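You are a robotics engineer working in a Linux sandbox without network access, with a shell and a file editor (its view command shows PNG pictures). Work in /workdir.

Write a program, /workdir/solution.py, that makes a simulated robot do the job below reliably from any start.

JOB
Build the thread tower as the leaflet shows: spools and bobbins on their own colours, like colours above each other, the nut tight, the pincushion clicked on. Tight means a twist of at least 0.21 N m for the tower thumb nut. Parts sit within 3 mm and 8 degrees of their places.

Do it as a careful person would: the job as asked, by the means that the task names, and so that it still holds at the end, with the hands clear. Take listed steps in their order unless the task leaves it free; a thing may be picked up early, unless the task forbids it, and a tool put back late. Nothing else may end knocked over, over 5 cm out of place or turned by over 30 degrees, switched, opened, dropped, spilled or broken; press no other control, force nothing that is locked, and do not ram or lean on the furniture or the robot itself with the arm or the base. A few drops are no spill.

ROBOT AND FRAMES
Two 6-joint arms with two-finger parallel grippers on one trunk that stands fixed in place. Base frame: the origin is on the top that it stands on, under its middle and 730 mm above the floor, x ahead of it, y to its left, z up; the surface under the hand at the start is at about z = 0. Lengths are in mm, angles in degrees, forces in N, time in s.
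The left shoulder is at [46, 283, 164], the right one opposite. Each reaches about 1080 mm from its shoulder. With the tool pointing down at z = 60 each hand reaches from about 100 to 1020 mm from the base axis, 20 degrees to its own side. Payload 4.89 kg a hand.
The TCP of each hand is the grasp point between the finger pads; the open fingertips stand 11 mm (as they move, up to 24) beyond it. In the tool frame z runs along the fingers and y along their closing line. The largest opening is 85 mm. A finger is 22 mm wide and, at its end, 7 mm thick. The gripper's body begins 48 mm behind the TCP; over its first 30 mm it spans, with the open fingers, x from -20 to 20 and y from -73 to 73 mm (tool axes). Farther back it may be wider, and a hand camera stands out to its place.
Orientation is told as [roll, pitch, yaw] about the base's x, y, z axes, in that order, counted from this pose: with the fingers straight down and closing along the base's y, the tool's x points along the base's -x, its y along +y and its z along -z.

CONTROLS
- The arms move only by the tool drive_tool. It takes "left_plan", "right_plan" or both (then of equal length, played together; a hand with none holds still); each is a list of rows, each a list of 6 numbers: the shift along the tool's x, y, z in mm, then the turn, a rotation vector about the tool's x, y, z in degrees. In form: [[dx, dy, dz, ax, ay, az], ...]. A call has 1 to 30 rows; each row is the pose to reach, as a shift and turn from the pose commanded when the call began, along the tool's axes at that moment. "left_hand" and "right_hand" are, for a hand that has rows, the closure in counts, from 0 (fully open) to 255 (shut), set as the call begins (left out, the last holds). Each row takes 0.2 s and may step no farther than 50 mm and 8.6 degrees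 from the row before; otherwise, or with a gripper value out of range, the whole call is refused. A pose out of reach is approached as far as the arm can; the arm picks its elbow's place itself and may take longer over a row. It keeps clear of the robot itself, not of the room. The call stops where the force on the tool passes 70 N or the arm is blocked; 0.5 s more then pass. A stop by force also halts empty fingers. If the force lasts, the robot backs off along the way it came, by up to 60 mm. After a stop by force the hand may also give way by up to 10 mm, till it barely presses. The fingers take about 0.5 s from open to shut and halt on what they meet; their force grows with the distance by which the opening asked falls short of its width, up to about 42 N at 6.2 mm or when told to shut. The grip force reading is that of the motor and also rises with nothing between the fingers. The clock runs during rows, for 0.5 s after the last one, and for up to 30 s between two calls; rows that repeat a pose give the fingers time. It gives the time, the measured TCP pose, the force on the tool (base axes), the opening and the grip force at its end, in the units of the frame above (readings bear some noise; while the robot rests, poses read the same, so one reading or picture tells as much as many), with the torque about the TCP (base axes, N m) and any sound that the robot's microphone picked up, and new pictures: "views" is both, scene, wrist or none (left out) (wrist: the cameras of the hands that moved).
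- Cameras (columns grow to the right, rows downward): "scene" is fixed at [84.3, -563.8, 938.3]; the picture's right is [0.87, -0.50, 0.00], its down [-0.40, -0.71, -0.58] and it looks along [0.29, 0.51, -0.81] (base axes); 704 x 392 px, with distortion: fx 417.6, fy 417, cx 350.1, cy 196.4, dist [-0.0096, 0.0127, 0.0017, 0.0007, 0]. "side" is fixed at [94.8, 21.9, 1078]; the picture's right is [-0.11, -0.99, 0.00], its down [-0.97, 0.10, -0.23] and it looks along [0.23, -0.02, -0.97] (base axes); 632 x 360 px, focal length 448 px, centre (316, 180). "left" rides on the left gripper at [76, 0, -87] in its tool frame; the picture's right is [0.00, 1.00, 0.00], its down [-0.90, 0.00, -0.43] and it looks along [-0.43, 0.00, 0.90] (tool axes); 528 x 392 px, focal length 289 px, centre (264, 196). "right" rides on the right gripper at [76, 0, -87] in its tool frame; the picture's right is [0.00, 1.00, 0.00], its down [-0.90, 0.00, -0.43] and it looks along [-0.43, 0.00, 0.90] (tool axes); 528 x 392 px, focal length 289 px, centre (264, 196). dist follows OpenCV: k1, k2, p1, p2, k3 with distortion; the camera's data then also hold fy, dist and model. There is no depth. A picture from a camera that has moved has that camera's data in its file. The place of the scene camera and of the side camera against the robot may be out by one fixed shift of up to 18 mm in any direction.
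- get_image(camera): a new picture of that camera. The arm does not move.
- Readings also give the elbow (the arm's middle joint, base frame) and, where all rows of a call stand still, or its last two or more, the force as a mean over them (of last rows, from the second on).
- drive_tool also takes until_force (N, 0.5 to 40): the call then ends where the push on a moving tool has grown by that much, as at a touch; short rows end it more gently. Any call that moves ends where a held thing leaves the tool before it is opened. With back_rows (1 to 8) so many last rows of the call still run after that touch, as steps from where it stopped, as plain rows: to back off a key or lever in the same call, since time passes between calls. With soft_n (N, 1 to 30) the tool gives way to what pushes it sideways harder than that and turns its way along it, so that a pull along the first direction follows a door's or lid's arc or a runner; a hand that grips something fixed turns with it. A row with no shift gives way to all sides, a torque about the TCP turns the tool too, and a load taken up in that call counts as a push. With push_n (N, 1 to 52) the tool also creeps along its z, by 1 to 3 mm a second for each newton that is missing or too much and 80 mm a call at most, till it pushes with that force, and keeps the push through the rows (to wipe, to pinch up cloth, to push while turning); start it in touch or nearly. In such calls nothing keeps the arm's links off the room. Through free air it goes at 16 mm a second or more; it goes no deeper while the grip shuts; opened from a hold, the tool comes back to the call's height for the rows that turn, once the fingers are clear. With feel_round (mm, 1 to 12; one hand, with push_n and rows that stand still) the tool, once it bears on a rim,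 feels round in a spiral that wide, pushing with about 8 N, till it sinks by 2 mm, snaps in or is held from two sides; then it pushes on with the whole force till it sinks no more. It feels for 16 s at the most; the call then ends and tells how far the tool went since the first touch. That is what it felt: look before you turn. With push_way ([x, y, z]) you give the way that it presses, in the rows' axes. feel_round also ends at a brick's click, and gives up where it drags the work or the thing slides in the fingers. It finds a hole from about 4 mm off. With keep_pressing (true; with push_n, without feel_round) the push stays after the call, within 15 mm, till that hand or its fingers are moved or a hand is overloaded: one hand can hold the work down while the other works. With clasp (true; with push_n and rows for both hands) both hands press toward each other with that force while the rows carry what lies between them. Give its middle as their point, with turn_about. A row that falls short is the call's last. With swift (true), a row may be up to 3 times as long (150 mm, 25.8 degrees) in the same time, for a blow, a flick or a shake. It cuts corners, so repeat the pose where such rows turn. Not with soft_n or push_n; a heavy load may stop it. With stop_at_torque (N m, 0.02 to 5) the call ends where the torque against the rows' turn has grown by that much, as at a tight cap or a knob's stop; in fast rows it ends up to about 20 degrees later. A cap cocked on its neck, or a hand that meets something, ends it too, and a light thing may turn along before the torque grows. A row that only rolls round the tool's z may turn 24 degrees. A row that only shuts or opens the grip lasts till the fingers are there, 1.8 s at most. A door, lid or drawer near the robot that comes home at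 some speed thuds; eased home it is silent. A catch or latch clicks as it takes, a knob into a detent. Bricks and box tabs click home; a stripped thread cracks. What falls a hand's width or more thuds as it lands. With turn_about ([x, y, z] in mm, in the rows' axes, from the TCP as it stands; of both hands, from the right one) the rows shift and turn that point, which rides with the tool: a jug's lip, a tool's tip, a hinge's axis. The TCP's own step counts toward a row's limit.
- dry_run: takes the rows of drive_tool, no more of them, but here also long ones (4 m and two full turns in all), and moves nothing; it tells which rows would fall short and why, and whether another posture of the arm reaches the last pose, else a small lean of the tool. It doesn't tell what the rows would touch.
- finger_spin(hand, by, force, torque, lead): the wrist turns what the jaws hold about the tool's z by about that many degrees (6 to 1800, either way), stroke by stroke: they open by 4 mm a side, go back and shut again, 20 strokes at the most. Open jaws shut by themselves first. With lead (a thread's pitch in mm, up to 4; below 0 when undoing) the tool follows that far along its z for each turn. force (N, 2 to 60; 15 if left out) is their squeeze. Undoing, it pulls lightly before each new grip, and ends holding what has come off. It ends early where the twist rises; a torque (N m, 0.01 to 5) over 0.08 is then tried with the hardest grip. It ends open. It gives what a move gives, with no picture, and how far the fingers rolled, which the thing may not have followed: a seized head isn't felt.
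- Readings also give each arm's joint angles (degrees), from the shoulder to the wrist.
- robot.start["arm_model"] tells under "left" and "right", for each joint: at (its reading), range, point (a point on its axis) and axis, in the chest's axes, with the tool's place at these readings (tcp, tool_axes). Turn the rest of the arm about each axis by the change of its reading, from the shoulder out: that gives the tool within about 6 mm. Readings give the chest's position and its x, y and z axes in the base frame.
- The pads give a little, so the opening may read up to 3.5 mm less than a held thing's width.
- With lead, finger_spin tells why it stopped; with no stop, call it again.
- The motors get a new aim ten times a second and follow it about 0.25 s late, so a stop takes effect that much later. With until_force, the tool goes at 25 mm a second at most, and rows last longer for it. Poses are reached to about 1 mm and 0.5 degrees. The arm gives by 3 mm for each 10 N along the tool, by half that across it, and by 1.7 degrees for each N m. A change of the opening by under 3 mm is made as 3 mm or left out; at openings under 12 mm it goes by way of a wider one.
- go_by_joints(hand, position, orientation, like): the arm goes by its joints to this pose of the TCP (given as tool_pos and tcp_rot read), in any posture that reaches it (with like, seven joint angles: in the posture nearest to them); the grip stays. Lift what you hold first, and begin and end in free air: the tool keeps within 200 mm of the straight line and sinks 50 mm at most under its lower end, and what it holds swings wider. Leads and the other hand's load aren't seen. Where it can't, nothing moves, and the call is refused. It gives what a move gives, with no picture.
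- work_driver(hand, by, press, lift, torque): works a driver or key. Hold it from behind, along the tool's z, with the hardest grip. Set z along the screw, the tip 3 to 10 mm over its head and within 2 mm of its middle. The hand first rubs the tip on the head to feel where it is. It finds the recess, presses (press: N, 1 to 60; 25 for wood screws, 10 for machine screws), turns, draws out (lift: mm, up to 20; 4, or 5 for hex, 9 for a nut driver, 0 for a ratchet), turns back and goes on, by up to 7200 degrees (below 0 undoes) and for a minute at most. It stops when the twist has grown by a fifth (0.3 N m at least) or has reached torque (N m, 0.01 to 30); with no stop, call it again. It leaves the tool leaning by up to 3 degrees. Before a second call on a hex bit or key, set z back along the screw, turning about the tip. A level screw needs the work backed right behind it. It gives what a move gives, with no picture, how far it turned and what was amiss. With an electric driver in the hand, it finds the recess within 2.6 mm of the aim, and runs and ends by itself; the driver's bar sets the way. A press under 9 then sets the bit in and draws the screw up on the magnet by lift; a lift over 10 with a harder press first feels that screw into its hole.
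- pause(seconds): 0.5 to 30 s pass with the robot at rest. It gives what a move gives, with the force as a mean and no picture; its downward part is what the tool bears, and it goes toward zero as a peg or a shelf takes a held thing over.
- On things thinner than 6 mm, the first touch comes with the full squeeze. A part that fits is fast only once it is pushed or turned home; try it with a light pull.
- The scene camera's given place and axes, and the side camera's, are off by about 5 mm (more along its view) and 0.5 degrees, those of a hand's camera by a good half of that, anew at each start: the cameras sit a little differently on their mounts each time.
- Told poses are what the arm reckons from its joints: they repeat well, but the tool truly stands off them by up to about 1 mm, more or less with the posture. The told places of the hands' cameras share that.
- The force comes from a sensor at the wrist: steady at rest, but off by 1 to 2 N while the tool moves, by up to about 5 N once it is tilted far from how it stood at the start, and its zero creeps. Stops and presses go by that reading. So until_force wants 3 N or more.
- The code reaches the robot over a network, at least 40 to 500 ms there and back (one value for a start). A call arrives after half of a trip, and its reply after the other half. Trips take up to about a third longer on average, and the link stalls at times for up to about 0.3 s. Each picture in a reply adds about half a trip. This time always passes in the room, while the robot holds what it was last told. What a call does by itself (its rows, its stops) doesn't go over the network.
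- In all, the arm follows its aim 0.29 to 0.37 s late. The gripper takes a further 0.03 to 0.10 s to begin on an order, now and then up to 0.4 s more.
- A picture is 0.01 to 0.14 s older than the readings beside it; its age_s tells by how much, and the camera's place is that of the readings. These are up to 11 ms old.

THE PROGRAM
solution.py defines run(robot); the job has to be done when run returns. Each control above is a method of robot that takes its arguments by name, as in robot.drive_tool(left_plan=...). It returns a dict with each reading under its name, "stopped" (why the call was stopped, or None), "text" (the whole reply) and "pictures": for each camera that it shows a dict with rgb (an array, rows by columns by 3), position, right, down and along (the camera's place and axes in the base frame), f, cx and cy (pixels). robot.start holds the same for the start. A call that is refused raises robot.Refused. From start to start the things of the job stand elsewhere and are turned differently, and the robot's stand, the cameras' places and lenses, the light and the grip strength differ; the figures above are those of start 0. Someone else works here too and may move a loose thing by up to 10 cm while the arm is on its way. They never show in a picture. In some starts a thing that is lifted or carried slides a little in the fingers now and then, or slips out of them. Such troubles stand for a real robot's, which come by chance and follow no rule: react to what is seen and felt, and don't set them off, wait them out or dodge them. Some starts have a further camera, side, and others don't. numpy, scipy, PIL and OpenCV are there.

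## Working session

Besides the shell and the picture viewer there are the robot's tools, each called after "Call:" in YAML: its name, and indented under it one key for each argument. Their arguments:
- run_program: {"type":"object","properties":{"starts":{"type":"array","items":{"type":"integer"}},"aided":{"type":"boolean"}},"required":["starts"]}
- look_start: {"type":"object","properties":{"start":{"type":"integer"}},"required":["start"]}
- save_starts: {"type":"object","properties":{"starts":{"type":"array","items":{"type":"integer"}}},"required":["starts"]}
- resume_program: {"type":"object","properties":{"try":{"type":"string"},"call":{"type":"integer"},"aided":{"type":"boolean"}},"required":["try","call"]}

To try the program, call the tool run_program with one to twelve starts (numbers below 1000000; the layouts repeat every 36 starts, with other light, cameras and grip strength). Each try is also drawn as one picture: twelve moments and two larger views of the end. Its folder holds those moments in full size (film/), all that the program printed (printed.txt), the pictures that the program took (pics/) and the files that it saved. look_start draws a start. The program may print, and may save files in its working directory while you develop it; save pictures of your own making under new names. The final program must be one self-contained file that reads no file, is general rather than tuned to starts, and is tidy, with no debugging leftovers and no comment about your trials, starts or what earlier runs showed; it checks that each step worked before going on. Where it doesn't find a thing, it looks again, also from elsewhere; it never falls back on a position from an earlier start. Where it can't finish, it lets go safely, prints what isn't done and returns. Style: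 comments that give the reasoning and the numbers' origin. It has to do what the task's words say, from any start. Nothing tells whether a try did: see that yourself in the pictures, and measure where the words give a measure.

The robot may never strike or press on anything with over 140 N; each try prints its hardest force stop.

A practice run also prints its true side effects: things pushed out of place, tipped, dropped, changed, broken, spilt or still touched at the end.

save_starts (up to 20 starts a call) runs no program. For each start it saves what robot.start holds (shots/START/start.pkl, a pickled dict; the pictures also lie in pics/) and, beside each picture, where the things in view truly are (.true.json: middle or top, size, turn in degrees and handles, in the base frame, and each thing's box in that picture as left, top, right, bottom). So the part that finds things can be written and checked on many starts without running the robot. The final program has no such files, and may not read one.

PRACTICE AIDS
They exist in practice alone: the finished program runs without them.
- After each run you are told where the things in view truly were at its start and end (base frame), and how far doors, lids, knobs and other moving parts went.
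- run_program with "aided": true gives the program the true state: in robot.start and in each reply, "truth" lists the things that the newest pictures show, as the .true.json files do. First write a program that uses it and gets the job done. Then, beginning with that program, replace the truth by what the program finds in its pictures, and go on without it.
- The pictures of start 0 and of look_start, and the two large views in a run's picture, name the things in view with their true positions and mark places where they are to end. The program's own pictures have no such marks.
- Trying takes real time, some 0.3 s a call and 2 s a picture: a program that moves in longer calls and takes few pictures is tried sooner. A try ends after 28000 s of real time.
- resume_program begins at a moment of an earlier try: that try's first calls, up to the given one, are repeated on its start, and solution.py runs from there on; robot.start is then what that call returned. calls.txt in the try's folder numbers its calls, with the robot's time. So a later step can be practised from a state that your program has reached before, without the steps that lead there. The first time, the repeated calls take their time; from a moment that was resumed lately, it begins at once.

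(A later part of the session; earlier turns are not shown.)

```bash
cd /workdir && cat src/p2.py
```

```text
# ----------------------------------------------------------------- the arms
# The pose of a hand is [x, y, z, yaw, lean] of its grip point.  It leans about the line along
# which the jaws close, so the pads always stand upright; at a positive lean the camera rises.

GRIP_DEPTH = 12.0  # the grip point lies midway between the TCP and the shut fingertips
HAND_TO_TOOL = shifted(GRIP_DEPTH * UP) @ np.diag([-1.0, 1, -1, 1])
HAND_EYE = np.array([-76.0, 0, 87 + GRIP_DEPTH])
# Balls (x, y, z, radius) round the camera, the palm, the gripper's body and the wrist.
HAND_BALLS = np.array([(-80, 0, 109, 32)] + [(0, y, 80, 20) for y in (-44, -22, 0, 22, 44)]
                      + [(0, 0, z, 42) for z in (130, 165, 200)] + [(0, 0, 254, 55)], float)
WALL, SHELF = 735, 700  # the wall stands at x = 750 and the shelf hangs at z = 725
OPENINGS, COUNTS = (0, 18.5, 31.2, 41.3, 52.3, 68.4, 85.2), (255, 200, 160, 130, 100, 50, 0)


class Trouble(Exception):
    """A step went wrong in a way that a fresh look and a new try may mend."""


class GiveUp(Exception):
    """The job can't be finished."""


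def hand_frame(pose):
    pose = np.asarray(pose, float)
    return frame(pose[..., :3], pose[..., 3], pose[..., 4])


def hand_pose(matrix):
    return np.r_[matrix[:3, 3], azimuth(matrix[:3, 1]) - 90, np.degrees(np.arctan2(-matrix[2, 0], matrix[2, 2]))]


def raised(pose, height):
    return pose + height * np.eye(5)[2]


def along(corners, step, turn=8):
    """Poses along a chain of straight legs, at most step mm and turn degrees apart, without the first."""
    legs = []
    for start, end in zip(corners, corners[1:]):
        count = int(np.ceil(max(norm((end - start)[:3]) / step, norm((end - start)[3:]) / turn)))
        legs.append(np.linspace(start, end, count + 1)[1:])
    return np.vstack(legs) if sum(map(len, legs)) else np.array(corners[-1:])


def placed_balls(poses, balls):
    centres = apply(hand_frame(poses), balls[:, :3])
    return np.dstack([centres, np.broadcast_to(balls[:, 3], centres.shape[:2])])


def gaps(balls, cylinders):
    """For each pose, ball and cylinder near by: the gap sideways, and the gap above the cylinder."""
    x, y, z, size = np.moveaxis(balls[..., None].astype(np.float32), 2, 0)
    cylinders = np.array(cylinders, np.float32)
    reach = cylinders[:, 2:3] + 100
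    near = ((cylinders[:, :2] > [x.min(), y.min()] - reach) & (cylinders[:, :2] < [x.max(), y.max()] + reach)).all(1)
    at_x, at_y, radius, _, top = cylinders[near].T
    return np.hypot(x - at_x, y - at_y) - size - radius, z - size - top


class Arm:
    def __init__(self, robot, side):
        self.robot, self.side = robot, side
        self.sign = 1 if side == "left" else -1
        self.shoulder = np.add(robot.start["arm_model"][side]["point"][0], robot.start["chest position"])
        self.mount = np.eye(4)     # how the camera sits, against how it is told to
        self.offset = np.zeros(3)  # from this arm's own reckoning to the frame shared by both
        self.held = None           # the part in the jaws, with its pose in the hand's frame
        self.heard = ""            # the sounds since this was last cleared
        self.read(robot.start)
        self.aim, self.readings = self.told_tool, 1

    def read(self, reply):
        turn = Rotation.from_euler("xyz", reply[self.side + "_tcp_rot"], degrees=True).as_rotvec(degrees=True)
        self.told_tool = shifted(reply[self.side + "_tool_pos"], turn) @ np.diag([-1.0, 1, -1, 1])
        self.opening = reply[self.side + "_gripper_width"]
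        self.heard += str(reply.get("heard", ""))
        return reply

    def hand_of(self, tool):
        return shifted(self.offset) @ tool @ inverse(HAND_TO_TOOL)

    @property
    def hand(self):
        """The frame of the hand as measured."""
        return self.hand_of(self.told_tool)

    @property
    def pose(self):
        """The pose of the hand as commanded."""
        return self.unwound(hand_pose(self.hand_of(self.aim)))

    @property
    def load(self):
        """The held part where it is now."""
        return Part(self.held.kind, self.hand @ self.held.pose, self.held.colour)

    # The lengths below are those of the robot's arm model: upper arm 425, forearm 392, wrist
    # links 133 and 100, wrist to TCP 242.  The upper arm and the wrist stand out to the inner side.

    def pan(self, poses):
        """The direction of the arm's plane, and the wrist as seen from the shoulder."""
        wrist = apply(hand_frame(poses), (242 + GRIP_DEPTH) * UP) - self.shoulder
        swing = np.degrees(np.arcsin(133.3 / np.maximum(norm(wrist[..., :2], axis=-1), 133.3)))
        return azimuth(wrist) + self.sign * swing, wrist

    def unwound(self, poses):
        """The same poses with the yaw counted within the wrist's range, so that no move crosses its end."""
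        poses, pan = np.array(poses, float), self.pan(poses)[0]
        poses[..., 3] = pan + wrapped(poses[..., 3] - pan)
        return poses

    def links(self, poses):
        """From the shoulder: the elbow, the forearm's end, and the arm's inner side."""
        pan, wrist = self.pan(poses)
        inward = heading(pan - 90 * self.sign)
        forward = np.cross(heading(pan + 90), hand_frame(poses)[:, :3, 2])
        end = wrist - 100 * forward / norm(forward, axis=1, keepdims=True) - 133.3 * inward
        span = norm(end, axis=1)
        slope = (np.arctan2(end[:, 2], (end * heading(pan)).sum(1))
                 + np.arccos(np.clip((425 ** 2 - 392 ** 2 + span ** 2) / (2 * 425 * span), -1, 1)))[:, None]
        return 425 * (np.cos(slope) * heading(pan) + np.sin(slope) * UP), end, inward

    def slack(self, poses):
        """How far (mm or degrees) each pose stays from the arm's limits, the robot's own body and the room."""
        elbow, end, inward = self.links(poses)
        pan, wrist = self.pan(poses)
        span = norm(end, axis=1)
        margins = [span - 152, 790 - span, norm(wrist[:, :2], axis=1) - 190, 3 * (163 - np.abs(poses[:, 3] - pan))]
        balls = placed_balls(poses, np.vstack([HAND_BALLS, [(0, y, 25, 15) for y in (-20, 20)]]))
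        margins += [limit - (balls[..., axis] + balls[..., 3]).max(1) for axis, limit in ((0, WALL), (2, SHELF))]
        trunk = -self.shoulder
        for start, way, radius in ((0 * UP, -164 * UP, 72), (0 * UP, 150 * inward, 72),
                                   (138 * inward, elbow, 72), (trunk, 1000 * UP, 35)):
            offset, way = balls[..., :3] - self.shoulder - start[..., None, :], way[..., None, :]
            share = np.clip((offset * way).sum(2) / (way * way).sum(-1), 0, 1)
            margins.append((norm(offset - share[..., None] * way, axis=2) - balls[..., 3] - radius).min(1))
        return np.min(margins, 0)

    def balls(self, poses, opening, held=None):
        """Balls that outline the fingers, the hand, the wrist and a held part, for each pose."""
        corners = finger_sections(opening)[:, :-1]
        points = np.concatenate([corners, (corners[:, :, :2] + corners[:, :, 2:]) / 2], 2).reshape(-1, 3)
        points = apply(HAND_TO_TOOL, points)
        if held:
            ring = held.kind.radius * heading(np.arange(0, 360, 20))
            points = np.vstack([points, apply(held.pose, np.vstack([0.4 * ring, ring, ring + held.kind.height * UP]))])
        balls = placed_balls(poses, np.vstack([np.c_[points, np.zeros(len(points))], HAND_BALLS]))
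        _, end, inward = self.links(poses)
        housings = self.shoulder + np.stack([end, end + 133.3 * inward], 1)
        return np.hstack([balls, np.dstack([housings, np.full(housings.shape[:2], 60)])])

    def crowding(self, poses, opening, cylinders, held=None):
        """A cost for each pose that grows as the hand nears things or the arm its limits; endless where it can't be."""
        slack = self.slack(poses)
        cost = np.full(len(poses), np.inf)
        if (slack > 0).any():
            gap = np.maximum(*gaps(self.balls(poses[slack > 0], opening, held), cylinders)).min(1)
            squeeze = np.clip(1 - gap / 14, 0, 1) ** 2
            cost[slack > 0] = np.where((gap < 0.5).any(1), np.inf, 10 * np.sqrt((squeeze ** 2).sum(1)) + squeeze.sum(1))
        return cost + np.clip(1 - slack / 25, 0, 1) ** 2

    def rows(self, poses):
        """The poses as rows of drive_tool.  A turn that passes 180 degrees counts on, instead of flipping."""
        tools = inverse(self.aim) @ shifted(-self.offset) @ hand_frame(poses) @ HAND_TO_TOOL
        rows = np.c_[tools[:, :3, 3], Rotation.from_matrix(tools[:, :3, :3]).as_rotvec(degrees=True)]
        for before, turn in zip(rows[:, 3:], rows[1:, 3:]):
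            if norm(turn - before) > 180:
                turn *= 1 - 360 / norm(turn)
        return rows.tolist()

    def objection(self, corners):
        """What the robot's own check has against a chain of poses; empty if nothing."""
        try:
            text = self.robot.dry_run(**{self.side + "_plan": self.rows(along(corners, 400, 40))})["text"]
        except self.robot.Refused as refusal:
            trace("dry refused", refusal)  # dev
            return f"refused: {refusal}"
        if "short" in text: trace("dry", corners[-1], text)  # dev
        return text if "short" in text else ""

    def route(self, way, cylinders, opening):
        """Corners of a clear route to a way's first pose: up, across and down.  None if the arm can't go it all.

        Close to its own base the arm has no room to turn the hand, so it may first have to swing out.
        """
        start, goal = self.pose, way[0]
        for distance, lift in ((0, 0), (290, 0), (340, 0), (0, 90), (340, 90), (400, 90)):
            stops = [start]
            for pose in (start, goal):
                outward = pose[:2] - self.shoulder[:2]
                if norm(outward) < distance:
                    stops.append(self.unwound(np.r_[self.shoulder[:2] + outward * distance / norm(outward), pose[2:]]))
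            corners = [start]
            for first, second in zip(stops, stops[1:] + [goal]):
                poses = along([first, second], 10)
                aside, above = gaps(self.balls(poses, opening, self.held), cylinders)
                level = np.max(np.where(aside < 12, poses[:, 2, None, None] - above, 0), initial=0) + 14 + lift
                corners += [raised(pose, max(0, level - pose[2])) for pose in (corners[-1], second)]
            corners.append(goal)
            if self.slack(along(corners, 20)).min() > min(0, *self.slack(np.array([start, goal]))) - 3:
                objection = self.objection(corners + list(way[1:]))
                if not objection:
                    return corners
                if "no clear posture" in objection:
                    break  # the way's end itself is out of reach
        return None

    def drive(self, poses, opening=None, **options):
        """One call of drive_tool through these poses."""
        if opening is not None:
            options[self.side + "_hand"] = int(np.interp(opening, OPENINGS, COUNTS))
        rows = self.rows(poses)
        while norm(rows[0][3:]) > 8.5:  # a stop may have left the tool askew
            rows.insert(0, [0.7 * value for value in rows[0]])
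        reply = self.read(self.robot.drive_tool(**{self.side + "_plan": rows}, **options))
        self.aim = self.aim @ shifted(rows[-1][:3], rows[-1][3:])
        # Rows count from the commanded pose, which is never told.  The tool lands up to
        # 0.6 mm beside it, so a running mean of the readings knows it better than the last one.
        miss = inverse(self.aim) @ self.told_tool
        self.readings = 1 if reply["stopped"] or "push_n" in options or norm(miss[:3, 3]) > 3 else self.readings + 1
        share = max(0.3, 1 / self.readings)
        turn = Rotation.from_matrix(miss[:3, :3]).as_rotvec(degrees=True)
        self.aim = self.aim @ shifted(share * miss[:3, 3], share * turn)
        trace("   drive", self.side[0], poses[-1], len(rows), "miss", miss[:3, 3], "F", reply[self.side + "_contact_force"], "w", self.opening, {k: v for k, v in options.items() if k != "push_way"}, extras(reply))  # dev
        if self.held and self.opening < 6:  # half the thinnest part
            lost, self.held = self.held, None
            raise Trouble(f"the {lost.name} slipped out of the fingers")
        return reply

    def move(self, goal, step=30, **options):
        """Go straight to a pose.  Returns why the arm stopped short, if it did."""
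        poses = along([self.pose, self.unwound(goal)], step)
        for piece in np.array_split(poses, int(np.ceil(len(poses) / 21))):  # under half a turn a call
            stopped = self.drive(piece, **options)["stopped"]
            if stopped:
                return stopped
        return None

    def follow(self, corners, opening):
        """Go along a route, coming to rest at each corner so that the lagging arm doesn't cut it.

        The jaws take the new opening on the way across, when they are clear of everything.
        """
        for index, corner in enumerate(corners):
            change = opening if index == 2 and opening and abs(opening - self.opening) > 1 else None
            if change or np.abs(corner - self.pose).max() > 0.5:
                stopped = self.move(corner, opening=change)
                if not stopped and norm(self.hand[:3, 3] - corner[:3]) > 4:
                    stopped = self.move(corner)
                if stopped or norm(self.hand[:3, 3] - corner[:3]) > 8:
                    raise Trouble(f"the {self.side} arm was held up: {stopped or 'out of reach'}")

    def begin_one(self, ways, cylinders, opening=None):
        """Go to the start of the first way (a chain of poses) that the arm can go.  Returns its index, or None."""
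        for index, way in enumerate(ways):
            corners = self.route(self.unwound(way), cylinders, max(self.opening, opening or 0))
            if corners:
                self.follow(corners, opening)
                return index
        return None

    def go(self, goal, cylinders, opening=None):
        if self.begin_one([[goal]], cylinders, opening) is None:
            raise Trouble(f"the {self.side} arm has no clear way")

    def jaws(self, opening):
        self.drive([self.pose], opening)

    def look(self):
        return View(self.drive([self.pose], views="wrist")["pictures"][self.side], self)

    def press(self, force, **options):
        """Bear straight down with this force."""
        reply = self.drive([self.pose] * 4, push_n=force, push_way=(-self.aim[2, :3]).tolist(), **options)
        if not reply["stopped"]:  # the commanded pose stays deeper than the tool: the arm gives 0.3 mm a newton
            self.aim = shifted(-0.3 * reply[self.side + "_contact_force"][2] * UP) @ self.aim

    def spin(self, **options):
        reply = self.read(self.robot.finger_spin(hand=self.side, **options))
        self.aim, self.readings = self.told_tool, 1
        trace("   spin", self.pose, reply[self.side + "_ft_torque"], extras(reply))  # dev
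        return reply
```

```bash
cd /workdir && sed -n 290,335p src/p1.py
```

```text
        best = np.arange(len(pixels)), merit.argmax(1)
        bend = np.minimum(before[best] - 2 * middle[best] + after[best], -1e-6)
        found = merit[best] > 0
        distance = np.where(found, steps[best[1]] + 0.125 * (before[best] - after[best]) / bend, 0)
        return distance, np.clip(1.5 * self.across(pixels + distance[:, None] * normals, normals), 0, 1) * found

    def across(self, pixels, normals):
        """1 where a clear edge crosses the normal squarely, -1 where it runs along it."""
        return (self.field.take(self.cells(*pixels.T)) * (normals[:, 0] - 1j * normals[:, 1]) ** 2).real


def fit_outlines(views, outlines, to_cameras, spread, reach):
    """Find the numbers for which the outlines lie on the pictures' edges.

    to_cameras(numbers) gives the part's pose in each camera; the numbers start at 0 and are
    expected within spread.  Returns them and the share of the outlines that found its edge.
    """
    numbers, spread = np.zeros(len(spread)), np.asarray(spread, float)
    used = [index for index, edges in enumerate(outlines) if edges.shape[1]]
    if not used:
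        return numbers, 0.0
    ends = np.cumsum([outlines[index].shape[1] for index in used])[:-1]

    def project(values, ahead=0.0):
        poses = to_cameras(values)
        return np.vstack([views[index].pixels(apply(poses[index], outlines[index][0] + ahead * outlines[index][1]))
                          for index in used])

    for span in np.geomspace(reach, 1.5, 5):
        pixels = project(numbers)
        normals = (project(numbers, 0.001) - pixels)[:, ::-1] * [1, -1]
        normals /= norm(normals, axis=1, keepdims=True) + 1e-12
        distance, clarity = np.hstack([views[index].nearest_edges(*piece, span) for index, *piece
                                       in zip(used, np.split(pixels, ends), np.split(normals, ends))])
        slopes = np.stack([((project(numbers + 0.01 * unit) - pixels) * normals).sum(1) / 0.01
                           for unit in np.eye(len(numbers))], 1)
        step = np.zeros(len(numbers))
        for scale in span / np.array([1, 2, 3, 4, 4]):
            # An edge is good to half a pixel; one far from what the others say hardly counts.
            weight = clarity / (1 + ((distance - slopes @ step) / scale) ** 2) ** 2 / 0.5 ** 2
            step = np.linalg.solve(slopes.T @ (slopes * weight[:, None]) + np.diag(spread ** -2),
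                                   slopes.T @ (weight * distance) - numbers / spread ** 2)
        numbers += step
    # Clutter offers a near edge to many points, but only the real thing has them all run the right way.
    met = clarity * np.exp(-0.5 * ((distance - slopes @ step) / 0.8) ** 2)
    along = np.hstack([views[index].across(*piece) for index, *piece
```

```bash
cd /workdir && sed -n 1,370p src/p3.py
```

```text
# ------------------------------------------------------- what stands where

@dataclass(frozen=True)
class Step:
    """One picture of the leaflet: which parts go where."""
    kind: Kind
    host: Kind     # the part that gives the place
    height: float  # of the seat above the host's foot
    entry: float   # of the top of the peg or rod above the seat


STEPS = (Step(SPOOL, BASE, 22, 33), Step(LONG, BASE, 22, 164), Step(TIER, BASE, 86, 100),
         Step(BOBBIN, TIER, 8, 15), Step(SHORT, BASE, 112, 74), Step(TOP, BASE, 140, 46),
         Step(NUT, BASE, 166, 20), Step(THIMBLE, TOP, 6.5, 12), Step(CUSHION, BASE, 177, 9))


def carry(group, pose):
    """Move some parts together, so that the first one comes to this pose."""
    motion = pose @ inverse(group[0].pose)
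    for part in group:
        part.pose = motion @ part.pose


def cheapest(costs, count):
    """The indices of so many of the lowest finite costs."""
    return np.argsort(costs)[:min(count, np.isfinite(costs).sum())]


class Bench:
    """What is known of the things on the table, and the looking that keeps it true."""

    def __init__(self, robot):
        self.arms = [Arm(robot, side) for side in ("left", "right")]
        self.active = None   # the arm that may be near the tower
        self.tower = []      # the base and what is on it
        self.loose = []      # the parts that wait
        self.middle = 0.0    # y of the line between the two trays
        self.trays = {}      # the area of each arm's tray
        self.furniture = []  # cylinders for the trays' rims and what stands beside them
        self.felt = []       # cylinders where the fingers have met something unseen
        self.searches = 0

    @property
    def base(self):
        return self.tower[0]

    @property
    def parts(self):
        return self.tower + self.loose

    def built(self, kind):
        return [part for part in self.tower if part.kind is kind]

    def lacking(self, kind):
        """How many parts of a kind are not accounted for."""
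        return kind.count - sum(part.kind is kind for part in self.parts)

    def obstacles(self, but=None):
        table = [(400, 0, 2000, 0, 0)]
        return table + cylinders_of(self.parts, but) + self.furniture + self.felt

    def ground(self, places):
        """The height of what lies under each place: the table, a tray's floor, or the base."""
        places, heights = places[..., :2], np.zeros(places.shape[:-1])
        for low, high in self.trays.values():
            heights[((places > low) & (places < high)).all(-1)] = LEVELS[1]
        heights[norm(places - self.base.place[:2], axis=-1) < BASE.radius] = BASE.body[0][1]
        return heights

    def open_ground(self, place):
        """Whether a part can be there: on the table, but not in the basket, the leaflet's pictures or the robot."""
        taken = [(*arm.shoulder[:2], 70) for arm in self.arms] + [(0, 0, 50)]
        taken += [(x, y, radius) for x, y, radius, _, top in self.furniture if top > RIM_TOP]
        on_table = 0 < place[0] < 700 and abs(place[1]) < 700
        return on_table and all(norm(place[:2] - (x, y)) > radius for x, y, radius in taken)

    def other(self, arm):
        return self.arms[arm is self.arms[0]]

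    def park(self, arm):
        """Out to its own side, where the hand is clear of the tower and its camera still sees it."""
        arm.go([400, 400 * arm.sign, 268, -100 * arm.sign, -15], self.obstacles(), OPENINGS[-1])

    def use(self, arm):
        """One arm works at a time, so the two never meet."""
        if self.active is not arm:
            self.park(self.other(arm))
        self.active = arm
        return arm

    def use_arm_for(self, place):
        return self.use(self.arms[0 if place[1] > self.middle else 1])

    def look_at(self, target, yaw, lean=0, distance=330):
        """A picture of the target from the pose nearest to the wanted one.  The right arm mirrors the yaw."""
        arm, obstacles = self.active, self.obstacles()
        turns, leans = (values.ravel() for values in np.meshgrid(np.arange(-180, 180, 15), np.arange(-20, 31, 10)))
        poses = np.c_[np.zeros((len(turns), 3)), yaw * arm.sign + turns, leans]
        # 20 degrees off the fingers' direction lies the middle of what they leave free.
        poses[:, :3] = target - apply(hand_frame(poses), HAND_EYE - distance * frame(lean=-20)[:3, 2])
        poses, opening = arm.unwound(poses), None if arm.held else OPENINGS[-1]
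        costs = arm.crowding(poses, opening or arm.opening, obstacles, arm.held)
        costs += np.hypot(turns, 2 * (leans - lean)) / 30
        arm.begin_one(poses[cheapest(costs, 20), None], obstacles, opening)
        return arm.look()

    def look_round(self, target, distance):
        """Pictures of a target from three sides, and from other ones than the last time."""
        self.searches += 1
        return [self.look_at(target, yaw + 30 * (self.searches % 3), 0, distance) for yaw in (30, -60, -150)]

    # ---- the first look round

    def find_base(self, arm):
        """Find the base, and use its discs as a target to calibrate this arm's camera on."""
        self.use(arm)
        ahead = np.array([(300, 0, 0), (260, 150, 0), (260, -150, 0), (450, 0, 0)])
        for guess in [part.place for part in self.tower] + list(ahead):
            view = self.look_at(guess, -45, 0, 400)
            found = candidates(BASE, [view], square(guess, 180), levels=(0,))
            if not found or found[0].quality < 0.55:
                continue
            views = [view] + [self.look_at(found[0].place + 40 * UP, yaw, lean)
                              for yaw, lean in ((-115, 0), (-35, -20), (45, 20))]
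            base = calibrate(arm, views, found[0])
            trace("base", arm.side, base.place, base.yaw, base.quality, arm.mount[:3, 3])  # dev
            if base.quality > 0.7 and measure(base, views[-1:]).quality > 0.7:
                turn_to_orange(base, views)
                return base
        raise GiveUp("the base is nowhere to be seen")

    def furnish(self, arm, corners):
        """Note a tray, its rim (10 wide), and what stands beside it: the basket or the leaflet."""
        low, high = self.trays[arm] = corners.min(0), corners.max(0)
        outer = corners + 5 * np.sign(corners - corners.mean(0))
        self.furniture += [(x, y, 5, 0, RIM_TOP) for start, end in zip(outer, np.roll(outer, 1, 0))
                           for x, y in np.linspace(start, end, 36, endpoint=False)]
        if arm.sign > 0:  # the basket, 90 high, begins 60 beside the left tray
            self.furniture += [(x, high[1] + 130, 70, 0, 95) for x in np.linspace(low[0] + 50, high[0] - 50, 5)]
        else:             # the leaflet leans back from the right tray's far rim by 0.63 of its height
            self.furniture += [(high[0] + 45 + 0.63 * z, y, 25, 0, z + 15)
                               for z in range(0, 270, 30) for y in np.arange(low[1] - 40, high[1] + 50, 30)]

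    def admit(self, part, views):
        """Count a measured part among the loose ones, if it is really there and one like it is lacking."""
        kind = part.kind
        if (not self.lacking(kind) or not self.open_ground(part.middle) or conviction(part, views, self.parts) < 0
                or crowds(kind, part.tilt, part.middle, self.parts)):
            return False
        if kind.count == len(COLOURS):
            misfits = np.abs(wrapped(tint(part, views, self.parts)[0] - HUES))
            misfits[[other.colour for other in self.parts if other.kind is kind]] = np.inf
            part.colour = misfits.argmin()
            if misfits.min() > 18:  # a colour cast shifts hues by up to 12; red and orange lie 21 apart
                trace("bad colour", part.kind.name, part.place, tint(part, views, self.parts))  # dev
                return False
        if kind is TIER:
            turn_to_orange(part, views)
        self.loose.append(part)
        trace("admit", part.name, part.middle, "q %.2f shown %.2f tilt %.0f" % (part.quality, part.shown, part.tilt))  # dev
        return True

    def survey(self, arm, twist=0):
        """Look over an arm's tray and the table round it from four sides.  Big parts claim their places first."""
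        self.use(arm)
        y = self.middle + 275 * arm.sign
        area = square(np.array([350, y]), np.array([250, 220]))
        views = [self.look_at((x, y, 0), yaw + twist, 0, distance)
                 for x, yaw, distance in ((350, 60, 360), (280, 0, 330), (440, 0, 330), (350, -70, 360))]
        corners = None if arm in self.trays else find_tray(views, area)
        if corners is not None:
            self.furnish(arm, corners)
        for kind in filter(self.lacking, LOOSE_KINDS):
            for part in candidates(kind, views, area, self.parts):
                self.admit(part, views)

    def get_bearings(self):
        left, right = self.arms
        self.tower = [self.find_base(right)]
        self.middle = self.base.place[1]
        self.survey(right)
        base = self.find_base(left)
        # The arms' reckonings differ by a mm or two; more than that means that the base was moved.
        if norm(base.place - self.base.place) < 5:
            left.offset = self.base.place - base.place
        else:
            self.tower = [base]
        self.survey(left)
        for arm in self.arms:  # what isn't known can't be kept clear of
            if arm not in self.trays or any(map(self.lacking, LOOSE_KINDS)):
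                self.survey(arm, 35)

    # ---- parts that have fallen or been moved

    def inspect(self, guess):
        """Look at a likely part from close by.  Admit it, as it stands, lies or leans, if it is really there."""
        kind, views = guess.kind, self.look_round(guess.middle, 230)
        area, others = square(guess.middle, 15), self.parts
        resting, leaning = (candidates(kind, views, area, others, [self.ground], tilts, 2)[:3]
                            for tilts in ((0, *kind.falls), (25, 50, 70, 110, 150)))
        free = [measure(part, views, others, spread=(3, 3, 3, 10, 10, 10)) for part in resting + leaning]
        free = [part for part in free if part.bottom > self.ground(part.middle) - 1.5]
        # A free fit always matches a little better, so a part at rest on the flat gets a head start.
        part = max(resting + free, key=lambda part: part.quality + 0.12 * (part in resting), default=guess)
        trace("inspect", kind.name, guess.middle, "guess %.2f/%.0f" % (guess.quality, guess.tilt), ["%.2f/%.0f" % (p.quality, p.tilt) for p in resting[:3]], ["%.2f/%.0f" % (p.quality, p.tilt) for p in free], part.middle - guess.middle, "conv %.2f" % conviction(part, views, others), truth(part))  # dev
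        if part.upright:
            part.pose = frame(part.place, part.yaw)
        return part is not guess and self.admit(part, views)

    def search_round(self, place):
        """Look at the ground round a place: forget the parts that have left, and find those that are lacking."""
        self.use_arm_for(place)
        views = self.look_round(np.r_[place[:2], 0], 340)
        for part in list(self.loose):
            seen = measure(part, views, self.parts)
            if seen.shown > 1.2 and (seen.quality < 0.5 * part.quality or norm(seen.middle - part.middle) > 3):
                trace("gone", part.name, seen.place - part.place, "q %.2f shown %.2f" % (seen.quality, seen.shown))  # dev
                self.loose.remove(part)
        for kind in filter(self.lacking, LOOSE_KINDS):
            guesses = candidates(kind, views, square(place, 200), self.parts, [self.ground], (0, *kind.falls), 25)
            guesses = [guess for guess in guesses if self.open_ground(guess.middle)]
            doubts, tried = [-conviction(guess, views, self.parts) for guess in guesses], []
            for doubt, guess in sorted(zip(doubts, guesses), key=lambda pair: pair[0]):
                fresh = all(norm(guess.middle - other.middle) > 15 for other in tried + self.parts)
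                if self.lacking(kind) and len(tried) < 3 and doubt < 0.2 and fresh and not self.inspect(guess):
                    tried.append(guess)

    def waiting(self, kind):
        """The loose parts of a kind.  If none is known, go over both trays again, and then over the whole table."""
        arms = self.arms if kind in (SPOOL, BOBBIN, LONG, SHORT) else self.arms[::-1]
        searches = [(self.survey, arm) for arm in arms]
        searches += [(self.search_round, np.array([x, self.middle + arm.sign * y])) for arm in arms
                     for x, y in ((330, 270), (170, 130), (480, 100), (540, 340), (300, 480))]
        while not any(part.kind is kind for part in self.loose):
            if not searches:
                raise GiveUp(f"a {kind.name} is nowhere to be found")
            search, where = searches.pop(0)
            search(where)
        return [part for part in self.loose if part.kind is kind]

    def check_loose(self, view, target):
        """Measure the target afresh, and make sure that it and its neighbours are still in their places."""
        for part in sorted(self.loose, key=lambda part: part is not target):
            if norm((part.place - target.place)[:2]) > 130:
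                continue
            seen = measure(part, [view], self.parts, reach=5.0)
            if part is target or seen.shown > 0.8 and seen.quality < 0.5: trace("hover", part.name, part is target, seen.place - part.place, round(wrapped(seen.yaw - part.yaw), 1), "q %.2f shown %.2f" % (seen.quality, seen.shown))  # dev
            if part is target and seen.quality > 0.5 * part.quality:
                part.pose = seen.pose
            elif part is target and seen.shown > 0.3 or seen.shown > 0.9 and seen.quality < 0.3 * part.quality:
                self.loose.remove(part)
                raise Trouble(f"the {part.name} has been moved")

    # ---- the tower

    def storey(self, host):
        """The base or a tier, and the parts on its pegs."""
        kinds = [step.kind for step in STEPS if step.host is host.kind and step.kind.count > 1]
        return [host] + [part for part in self.tower if part.kind in kinds]

    def adjust(self, group, views, spread):
        """Move a group of the tower's parts to where the views show them.  Returns whether they do."""
        hiding = self.tower + ([self.active.load] if self.active.held else [])
        seen = measure(group[0], views, hiding, group[1:], spread=spread)
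        trace("tower" if group is self.tower else "  storey " + seen.name, seen.place - group[0].place, round(wrapped(seen.yaw - group[0].yaw), 2), "q %.2f shown %.2f" % (seen.quality, seen.shown), truth(seen))  # dev
        if seen.quality < 0.5 or seen.shown < 0.05:
            return False
        seen.pose[2, 3] = group[0].place[2]
        carry(group, seen.pose)
        return True

    def sight_tower(self, views):
        """Bring the whole tower, and then each storey within its play on the rod, to where the views show it."""
        if not self.adjust(self.tower, views, (3, 3, 0.3, 0, 0, 2)):
            return False
        for host in self.tower:
            if host.kind.spots:
                self.adjust(self.storey(host), views, (0, 0, 0, 0, 0, 2))
        return True

    def sight_on_peg(self, part, entry):
        """A part of the tower as it is seen, at whatever height on its peg."""
        others, spread = [other for other in self.tower if other is not part], (1, 1, 0, 0, 0, 4)
        seen = measure(part, [self.active.look()], others, spread=spread)
        # To the slanting camera, a part that sits 3 mm too high seems to stand 1.6 mm farther off.
        if seen.quality > 0.5 and norm(seen.place - part.place) < 1.5:
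            return seen
        trace("doubt", part.name, seen.place - part.place, "q %.2f shown %.2f" % (seen.quality, seen.shown))  # dev
        views = self.look_round(part.middle, 250)
        self.sight_tower(views)
        tries = [measure(Part(part.kind, shifted(rise * UP) @ part.pose, part.colour), views, others, spread=spread)
                 for rise in np.arange(0, entry + 4, 4)]
        trace("rises", ["%.2f" % p.quality for p in tries[:5]])  # dev
        return max(tries, key=lambda seen: seen.quality * (seen.shown > 0.4) + 0.05 * (seen is tries[0]))

    def review(self):
        """Look at the tower from all round, and strike off the parts that are seen to have left their pegs."""
        views = [self.look_at(self.base.place + 90 * UP, yaw, -10, 300) for yaw in (90, 0, -90, -180)]
        if not self.sight_tower(views):
            return
        for part in [part for part in self.tower if part.kind.count > 1]:
            seen = measure(part, views, self.tower, spread=(1, 1, 0, 0, 0, 0))
            trace("review", part.name, seen.place - part.place, "q %.2f shown %.2f" % (seen.quality, seen.shown))  # dev
            if seen.shown > 0.6 and seen.quality < 0.3:
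                self.tower.remove(part)

    def refind_tower(self):
        """The tower doesn't show where it was: find its uppermost ring of discs again."""
        mark = (self.built(TIER) or self.tower)[0]
        views = self.look_round(self.base.place + 70 * UP, 340)
        if self.sight_tower(views):
            return
        found = candidates(mark.kind, views, square(mark.place, 150), levels=mark.place[2:])
        if not found or found[0].quality < 0.5:
            raise Trouble("the tower can't be made out")
        turn_to_orange(found[0], views)
        carry(self.tower, found[0].pose @ inverse(mark.pose) @ self.base.pose)
        self.sight_tower(views)


# ------------------------------------------------------------------ the job

NUT_SEAT = 159     # the nut slides to 166, where its thread takes; the rest is screwed
NUT_PITCH = 1.25   # M8
NUT_RUN = 1980     # it turns freely for just under six turns; this is five and a half
NUT_TWIST = 0.3    # N m: the 0.21 asked for, and a margin; the reading wavers by 0.06
JAW_ROOM = 13      # how much wider than a part the jaws open
FLOOR_GAP = 1.5    # what the fingertips keep off the ground; poses are good to 1 mm
LEANS = (0, 10, -10, 20, -20, 30, -30, 35, -35, 40, 45, 50)
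LOW_LEANS = np.arange(-45.0, 76, 5)  # near the ground: from where the camera would touch it to where the wrist would
SYMMETRY = {TIER: 360, TOP: 180}     # the tiers have to be turned like the base; all else is round


@dataclass
class Grasp:
    cost: float
    take: np.ndarray  # the hand's pose as the jaws close
    width: float      # what they should then read
    yaw: float        # how the hand is to stand when it sets the part
    lean: float


def corner_depth(lean):
    """How far the lowest corner of the 22 mm wide fingertips lies under the grip point."""
    return GRIP_DEPTH * np.cos(np.radians(lean)) + 11 * np.abs(np.sin(np.radians(lean)))


def grips(part, yaws, leans):
    """Hand poses that hold a part: a standing one at its grip height, a fallen one about its middle."""
    kind, (yaws, leans) = part.kind, np.broadcast_arrays(yaws, leans)
    if part.upright:
        point, heights = part.place, part.bottom + kind.tip + corner_depth(leans)
    else:  # if it is long enough, so far from its foot that the fingertips won't stand out under that
        point = apply(part.pose, np.clip(np.mean(kind.band), corner_depth(45) + FLOOR_GAP, kind.height) * UP)
        heights = np.maximum(point[2], part.bottom + FLOOR_GAP + corner_depth(leans))
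    return np.c_[np.tile(point[:2], (len(yaws), 1)), heights, yaws, leans]


def above(pose, part):
    """The pose raised so that the fingertips clear the part by 30 mm and the camera sees all of it."""
    return np.r_[pose[:2], part.top + 32 + corner_depth(pose[4]), pose[3:]]


class Job(Bench):
    """The handling of the parts, in the leaflet's order."""

    def __init__(self, robot):
        super().__init__(robot)
```

```bash
cd /workdir && sed -n 371,740p src/p3.py
```

```text
        self.nut_run = NUT_RUN  # what is left of it
        self.tight = False

    # ---- taking

    def approach(self, part, grasps):
        """Bring the open jaws over a part for the best grasp that the arm can reach.  Returns that grasp, or None."""
        for grasp in sorted(grasps, key=lambda grasp: grasp.cost)[:100]:
            way = [above(grasp.take, part), grasp.take]
            if self.active.begin_one([way], self.obstacles(), grasp.width + JAW_ROOM) is not None:
                trace("grasp", part.name, round(grasp.cost, 2), grasp.take, grasp.width, grasp.yaw, grasp.lean, "tilt %.0f" % part.tilt)  # dev
                return grasp
        return None

    def take(self, part, grasp):
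        """From above a part: look at it once more, go down, and close the jaws on it."""
        arm, planned_at = self.active, part.middle
        self.check_loose(arm.look(), part)
        take = grasp.take + np.r_[part.middle - planned_at, 0, 0]
        if norm(part.middle - planned_at) > 1.5:
            arm.move(above(take, part))
        blocked = arm.move(take, step=5, until_force=8) and arm.pose[2] > take[2] + 3
        if blocked:
            tips = apply(arm.hand @ HAND_TO_TOOL, finger_sections(arm.opening)[:, 0].mean(1))
            self.felt += [(x, y, 2, 0, z) for x, y, z in tips]
        else:
            arm.jaws(0)
        self.loose.remove(part)
        if blocked or abs(arm.opening - grasp.width) > 4:
            arm.jaws(grasp.width + JAW_ROOM)
            arm.move(above(take, part), step=15)
            raise Trouble(f"the jaws didn't get hold of the {part.name}")
        arm.held = Part(part.kind, inverse(arm.hand) @ part.pose, part.colour)
        arm.held.pose[1, 3] -= arm.held.middle[1]  # closing, the jaws have drawn it to their middle

    def check_hold(self, view):
        """See how the part sits in the fingers.  It may have slid between the pads, and turned about them."""
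        arm = self.active
        load, axes = arm.load, frame(arm.hand[:3, 3], arm.pose[3])
        slides = np.mgrid[-10:11, :1, -10:11].reshape(3, -1).T
        poses = np.vstack([axes @ frame(slides, 0, lean) @ inverse(axes) @ load.pose for lean in range(-15, 16, 3)])
        likeliest = poses[score([view.agreement(poses, visible_outline([load], view, ())[0])]).argmax()]
        slid = measure(Part(load.kind, likeliest), [view], axes=axes, spread=(2, 1, 2, 0, 3, 1))
        stayed = measure(load, [view], axes=axes, spread=(1, 1, 0, 0, 0, 1))
        for p in (stayed, slid): trace("hold", load.name, axes[:3, :3].T @ (p.middle - load.middle), Rotation.from_matrix(p.pose[:3, :3] @ load.pose[:3, :3].T).as_rotvec(degrees=True) @ axes[:3, :3], "q %.2f shown %.2f" % (p.quality, p.shown), truth(load, arm.pose[3]))  # dev
        seen = slid if slid.quality > stayed.quality + 0.2 else stayed  # more freedom alone gains less than that
        if seen.quality > 0.5:
            arm.held.pose = inverse(arm.hand) @ seen.pose

    def let_go(self):
        """Open the jaws and draw them up, clear of the part.  Returns the part as it was left."""
        arm = self.active
        part, arm.held = arm.load, None
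        arm.drive([hand_pose(arm.hand)], arm.opening + JAW_ROOM)  # where it is, not where it was pressing to
        arm.move(above(arm.pose, part), step=15)
        return part

    # ---- standing a fallen or hemmed-in part on a free spot

    def free_spots(self, part):
        """The places on the arm's tray with most room for a part; near its own base the arm is cramped."""
        low, high = self.trays.get(self.active) or square(part.middle, 40)
        spots = grid((low + 20, high - 40), 20, LEVELS[1]).reshape(-1, 3)
        things = np.array(self.obstacles(but=part)[1:])
        room = (norm(spots[:, None, :2] - things[:, :2], axis=2) - things[:, 2]).min(1) - part.kind.radius
        cramped = np.maximum(320 - norm((spots - self.active.shoulder)[:, :2], axis=1), 0)
        return spots[cheapest(np.where(room > 8, 0.15 * cramped - np.minimum(room, 40), np.inf), 12)]

    def rests(self, part, spots, lean):
        """Hand poses of one lean with the fingertips just over the spots, and their costs."""
        height = FLOOR_GAP + corner_depth(lean)
        poses = [(x, y, z + height, yaw, lean) for x, y, z in spots for yaw in range(0, 360, 15)]
        poses = self.active.unwound(np.reshape(poses, (-1, 5)))
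        return poses, self.active.crowding(poses, part.kind.width + JAW_ROOM, self.obstacles(but=part))

    def grasps_aside(self, part):
        """Ways to take a part as it lies and to set it down again, if possible more upright.

        The jaws close across the way that it is tilted, so a change of the hand's lean rights it.  One
        on its head needs two such goes.  One that lies along a rim can only be taken away by its ends.
        """
        arm, kind, axis, spots = self.active, part.kind, part.pose[:3, 2], self.free_spots(part)
        resting_costs = [self.rests(part, spots, lean)[1].min(initial=1e6) for lean in LOW_LEANS]
        band = apply(part.pose, np.outer(np.arange(*kind.band) + 0.5, UP))
        leans, shifts, lifts = (values.ravel() for values in
                                np.meshgrid(LOW_LEANS, (0, 4, -4, 8, -8), (0, 3.5, 7), indexing="ij"))
        grasps = []
        for yaw in azimuth(axis) + np.arange(0, 360, 15 if abs(part.tilt - 90) > 82 else 90):
            slant = np.degrees(np.arctan2(axis @ heading(yaw), axis[2]))
            askew = np.degrees(np.arcsin(min(abs(axis @ heading(yaw + 90)), 1)))
            if 10 < askew < 80:
                continue
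            width, turns = kind.width if askew < 10 else kind.height, [0]
            if askew < 10 and not part.upright:
                turns += [-slant] if part.tilt < 115 else [wrapped(side - slant) for side in (85, -85)]
            takes = grips(part, yaw, leans)
            takes[:, :3] += np.outer(shifts, heading(yaw)) + np.outer(lifts, UP)
            takes = arm.unwound(takes)
            across, _, deep = apply(inverse(hand_frame(takes)), band).T
            pinched = ((np.abs(across) < 10) & (deep > 1 - GRIP_DEPTH)).sum(0)  # mm of it between the pads
            costs = (arm.crowding(takes, width + JAW_ROOM, self.obstacles(but=part)) + np.hypot(shifts, lifts) / 2
                     + np.abs(leans) / 30 + np.where(pinched < 3, np.inf, np.maximum(8 - pinched, 0)))
            for turn in turns:
                totals = costs + np.interp(leans + turn, LOW_LEANS, resting_costs, np.inf, np.inf) + 30 * (turn == 0)
                for lean in LOW_LEANS:
                    best = np.where(leans == lean, totals, np.inf).argmin()
                    if leans[best] == lean and totals[best] < 1000:
                        grasps.append(Grasp(totals[best], takes[best], width, yaw, lean + turn))
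        return grasps

    def put_down(self, wanted_lean):
        """Set the held part on a free spot, with the hand at the wanted lean or else as it is."""
        arm = self.active
        spots = self.free_spots(arm.load)
        for lean in (wanted_lean, arm.pose[4]):
            poses, costs = self.rests(arm.held, spots, lean)
            hanging = Part(arm.held.kind, frame(lean=lean) @ arm.held.pose)
            poses[:, 2] = np.maximum(poses[:, 2], LEVELS[1] - hanging.bottom)
            poses = poses[cheapest(costs + np.abs(poses[:, 3] - arm.pose[3]) / 300, 40)]
            index = arm.begin_one([[raised(pose, 15), pose] for pose in poses], self.obstacles())
            if index is not None:
                trace("put down", poses[index], "tilt %.0f" % hanging.tilt)  # dev
                arm.move(poses[index], step=3, until_force=5)
                return self.let_go()
        raise GiveUp(f"there is no room to put the {arm.held.name} down")

    def set_aside(self, part):
        """Move a part to a free spot and see how it stands there.  Returns whether there was a way to."""
        self.use_arm_for(part.place)
        grasp = self.approach(part, self.grasps_aside(part))
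        if grasp:
            self.take(part, grasp)
            if not self.inspect(self.put_down(grasp.lean)):
                raise Trouble(f"the {part.name} hasn't stayed where it was put")
        return bool(grasp)

    # ---- setting a part on the tower

    def seat(self, step, peg):
        """The frame in which a part is to end: on the rod, or on the host's peg of this index."""
        host = self.built(step.host)[0]
        return host.pose @ frame(step.height * UP) if peg is None else frame(host.spot(peg, step.height))

    def peg_for(self, step, part):
        """The peg of the part's colour; for a thimble, the nearest free one."""
        if step.kind is not THIMBLE:
            return part.colour
        places = [self.seat(step, peg)[:3, 3] for peg in range(2)]
        free = [peg for peg in range(2) if all(norm(places[peg] - other.place) > 20 for other in self.built(THIMBLE))]
        return min(free, key=lambda peg: norm(places[peg] - part.place))

    def grasps_for_seat(self, part, seat):
        """Ways to take a standing part and to set it on its seat with the same lean."""
        arm, kind, yaws = self.active, part.kind, np.arange(0.0, 360, 5)
        obstacles, opening, grasps = self.obstacles(but=part), kind.width + JAW_ROOM, []
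        seated = Part(kind, seat)
        for lean in LEANS:
            takes = arm.unwound(grips(part, yaws, lean))
            sets = arm.unwound(grips(seated, yaws + seated.yaw - part.yaw, lean))
            costs = (arm.crowding(takes, opening, obstacles)[:, None] + arm.crowding(sets, opening, obstacles)
                     + np.abs(takes[:, 3, None] - sets[:, 3]) / 300 + np.abs(takes[:, 3, None] - arm.pose[3]) / 600
                     + abs(lean) / 15)
            if kind.count > 1:  # the rod should not stand between the camera and the part
                costs += 5 * (np.abs(wrapped(sets[:, 3] - azimuth(seated.place - self.base.place))) < 30)
            costs[(yaws - yaws[:, None]) % SYMMETRY.get(kind, 5) != 0] = np.inf
            grasps += [Grasp(row.min(), take, kind.width, sets[row.argmin(), 3], lean)
                       for take, row in zip(takes, costs) if np.isfinite(row.min())]
        return grasps

    def setting_pose(self, seat, yaw):
        """The hand's pose that puts the held part on the seat, with about this yaw."""
        arm = self.active
        period = SYMMETRY.get(arm.held.kind, 0.1)
        turn = period * np.round((yaw - hand_pose(seat @ inverse(arm.held.pose))[3]) / period)
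        return arm.unwound(hand_pose(seat @ frame(yaw=turn) @ inverse(arm.held.pose)))

    def line_up(self, step, peg, yaw):
        """Carry the part over its peg, and see both in one picture.  Returns the pose that seats it."""
        arm = self.active
        for refound in (False, True):
            arm.go(raised(self.setting_pose(self.seat(step, peg), yaw), step.entry + 14), self.obstacles())
            views = [arm.look()]
            self.check_hold(views[0])
            if step.kind is TIER:  # it hides the tower from its own hand
                views.append(self.other(arm).look())
            if self.sight_tower(views) or refound:
                break
            self.refind_tower()
        goal = self.setting_pose(self.seat(step, peg), yaw)
        arm.move(raised(goal, step.entry + 6))
        return goal

    def thread(self, goal):
        """Lower the part over its peg until it bears on its seat.

        Where it rubs, a light push takes it on.  Only where that fails does it stand on a rim and
        have to feel for the hole: feeling round on the peg would drag the tower about.
        """
        arm, failures = self.active, 0
        while failures < 3:
            arm.move(raised(arm.pose, goal[2] - 3 - arm.pose[2]), step=4, until_force=4)
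            stuck = arm.hand[2, 3] - goal[2]
            trace("thread", stuck)  # dev
            for options in ({}, {"feel_round": 4}):
                if arm.hand[2, 3] - goal[2] > max(stuck - 3, 5 if options else 2):
                    arm.press(8, **options)
                    trace("felt" if options else "pushed", hand_pose(arm.hand)[:3] - goal[:3])  # dev
            if arm.hand[2, 3] - goal[2] < 5:
                return
            failures += arm.hand[2, 3] - goal[2] > stuck - 3
        raise Trouble(f"the {arm.held.name} doesn't go on")

    def true_up(self, seat):
        """A tier may have turned in the fingers on its way down the rod: turn it back in line with the base."""
        arm = self.active
        views, load = [arm.look()], arm.load
        seen = max((measure(Part(load.kind, load.pose @ frame(yaw=turn)), views, spread=(2, 2, 2, 1, 1, 2), reach=8.0)
                    for turn in range(-9, 10, 3)), key=lambda seen: seen.quality)
        error = wrapped(azimuth(seat[:3, 0]) - seen.yaw, SYMMETRY[seen.kind])
        trace("true up", round(error, 1), round(wrapped(seen.yaw - arm.load.yaw), 1), "q %.2f" % seen.quality, truth(seen))  # dev
        if seen.quality > 0.5 and abs(error) > 1:
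            arm.move(arm.pose + [0, 0, 0, error, 0])

    def click_on(self):
        """Press the pincushion down the stud, a little harder each time, until it is heard to snap home."""
        arm = self.active
        for force in (14, 20, 28, 36, 44, 52):
            if "snap" not in arm.heard:
                arm.press(force)
        arm.move(hand_pose(arm.hand))  # ease off
        if "snap" not in arm.heard:
            raise Trouble("the pincushion hasn't clicked on")

    def check_seat(self, part, entry):
        """See that a part sits down on its seat and, if a tier, in line.  If not, it counts as loose again."""
        seen = self.sight_on_peg(part, entry)
        turn = abs(wrapped(seen.yaw - self.base.yaw, SYMMETRY.get(part.kind, 1)))
        trace("seat", part.name, seen.place - part.place, "q %.2f shown %.2f" % (seen.quality, seen.shown), "turn %.1f" % turn, truth(part))  # dev
        if seen.quality > 0.45 and seen.place[2] < part.place[2] + 2 and turn < 4:  # 3 mm and 8 degrees are allowed
            part.pose = frame(part.place, seen.yaw)
            return
        self.tower.remove(part)
        if seen.quality > 0.45:
            self.loose.append(seen)
        raise Trouble(f"the {part.name} doesn't sit in its place")

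    def mount(self, step, part):
        """Set a standing part on the tower.  Returns whether there was a way to."""
        arm, peg = self.use_arm_for(part.place), self.peg_for(step, part)
        grasp = self.approach(part, self.grasps_for_seat(part, self.seat(step, peg)))
        if not grasp:
            return False
        self.take(part, grasp)
        goal = self.line_up(step, peg, grasp.yaw)
        arm.heard = ""
        self.thread(goal)
        if part.kind in SYMMETRY:
            self.true_up(self.seat(step, peg))
        if part.kind is CUSHION:
            self.click_on()
        self.let_go()
        self.tower.append(Part(part.kind, self.seat(step, peg), part.colour))
        self.felt = []
        self.check_seat(self.tower[-1], step.entry)
        return True

    def advance(self, step):
        """Handle one part of a step, the standing and near ones first.  Returns whether the step is complete."""
        part = min(self.waiting(step.kind), key=lambda part: (not part.upright, abs(part.place[1] - self.middle)))
        if not (part.upright and self.mount(step, part)):
            # Failing the part itself, what lies next to it has to make room.
            near = [other for other in self.loose if norm(other.middle - part.middle) < other.kind.radius + 60]
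            if not any(map(self.set_aside, sorted(near, key=lambda other: norm(other.middle - part.middle)))):
                raise GiveUp(f"there is no way to grip the {part.name}")
        return len(self.built(step.kind)) == step.kind.count

    def twist(self, start):
        """One slow stroke of a sixth of a turn with the hardest grip.  Returns whether the nut took the twist."""
        arm, stroke = self.active, np.array([0, 0, -NUT_PITCH / 6, -60, 0])
        arm.move(start)
        arm.jaws(0)
        taken = abs(arm.opening - NUT.width) < 3 and "torque grew" in str(
            arm.drive(along([start, start + stroke], 1, 2.001), stop_at_torque=NUT_TWIST)["stopped"])
        if taken:  # after a stop the arm swings back a little, and the nut with it
            arm.move(arm.pose + stroke / 20)
        arm.jaws(NUT.width + JAW_ROOM)
        return taken

    def tighten(self):
        """Screw the nut down with the upright hand, until it takes the twist and is seen to sit on the tier.

        Quick strokes stop short of the seat: meeting it at speed jolts the tower, and bobbins may jump off.
        """
        nut, arm = self.built(NUT)[0], self.active
        # The hand sinks up to 3 mm more than the nut, and must not reach the tier's hub.
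        grip = raised(grips(nut, [0.0], 0)[0], 3)
        grip[3] = arm.pan(grip)[0] + 60
        arm.go(above(grip, nut), self.obstacles(), NUT.width + JAW_ROOM)
        if measure(nut, [arm.look()], self.tower).quality < 0.35:
            self.refind_tower()
            return False
        arm.move(grip, step=5, until_force=8)
        for _ in range(3):  # a call makes two and a half turns or more
            if self.nut_run > 30:
                reply = arm.spin(by=min(self.nut_run, 1800), lead=NUT_PITCH, torque=NUT_TWIST)
                self.nut_run = 0 if reply["stopped"] else self.nut_run - reply["fingers rolled"]
        nut.pose[2, 3] = NUT_SEAT
        start = np.r_[arm.pose[:2], grips(nut, [0.0], 0)[0, 2] + 2, grip[3] - 60, 0]
        taken = any(self.twist(start) for _ in range(8))
        arm.move(above(arm.pose, nut), step=15)
        seen = self.sight_on_peg(nut, 8)
        trace("seat", nut.name, seen.place - nut.place, "q %.2f shown %.2f" % (seen.quality, seen.shown))  # dev
        nut.pose[2, 3] = seen.place[2]
        self.tight = taken and seen.place[2] < NUT_SEAT + 2
        return self.tight

    # ---- the whole

    def recover(self):
        """After trouble: get the hand free, and see what lies where."""
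        arm = self.active
        if arm.held:
            self.put_down(arm.pose[4])
        self.search_round(arm.pose[:2])

    def persist(self, tries, action, *arguments):
        """Repeat an action until it reports that it is done, and recover from the troubles on the way."""
        trouble = None
        for _ in range(tries):
            try:
                if trouble:
                    trouble = None
                    self.recover()
                if action(*arguments):
                    return
            except Trouble as caught:
                trouble = caught
                print(f"Trouble: {trouble}.")
                trace("TROUBLE", trouble)  # dev
        raise GiveUp(f"{tries} tries were not enough")

    def build(self):
        self.get_bearings()
        for step in STEPS:
            self.persist(8 + 4 * step.kind.count, self.advance, step)
            if step.kind is NUT:
                self.persist(4, self.tighten)
        self.review()

    def undone(self):
        left = [(step.kind.count - len(self.built(step.kind)), step.kind.name) for step in STEPS]
        return [f"{count} x {name} to set" for count, name in left if count] + ["the nut to tighten"] * (not self.tight)

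    def stand_clear(self):
        if self.active.held:
            self.put_down(self.active.pose[4])
        self.park(self.active)
        for arm in self.arms: arm.look()  # dev


def run(robot):
    job = Job(robot)
    for stage in (job.build, job.stand_clear):
        try:
            stage()
        except (Trouble, GiveUp, robot.Refused) as reason:
            print(f"Stopped: {reason}.")
    print(f"Not done: {', '.join(job.undone())}." if job.undone() else "The thread tower is built.")
```

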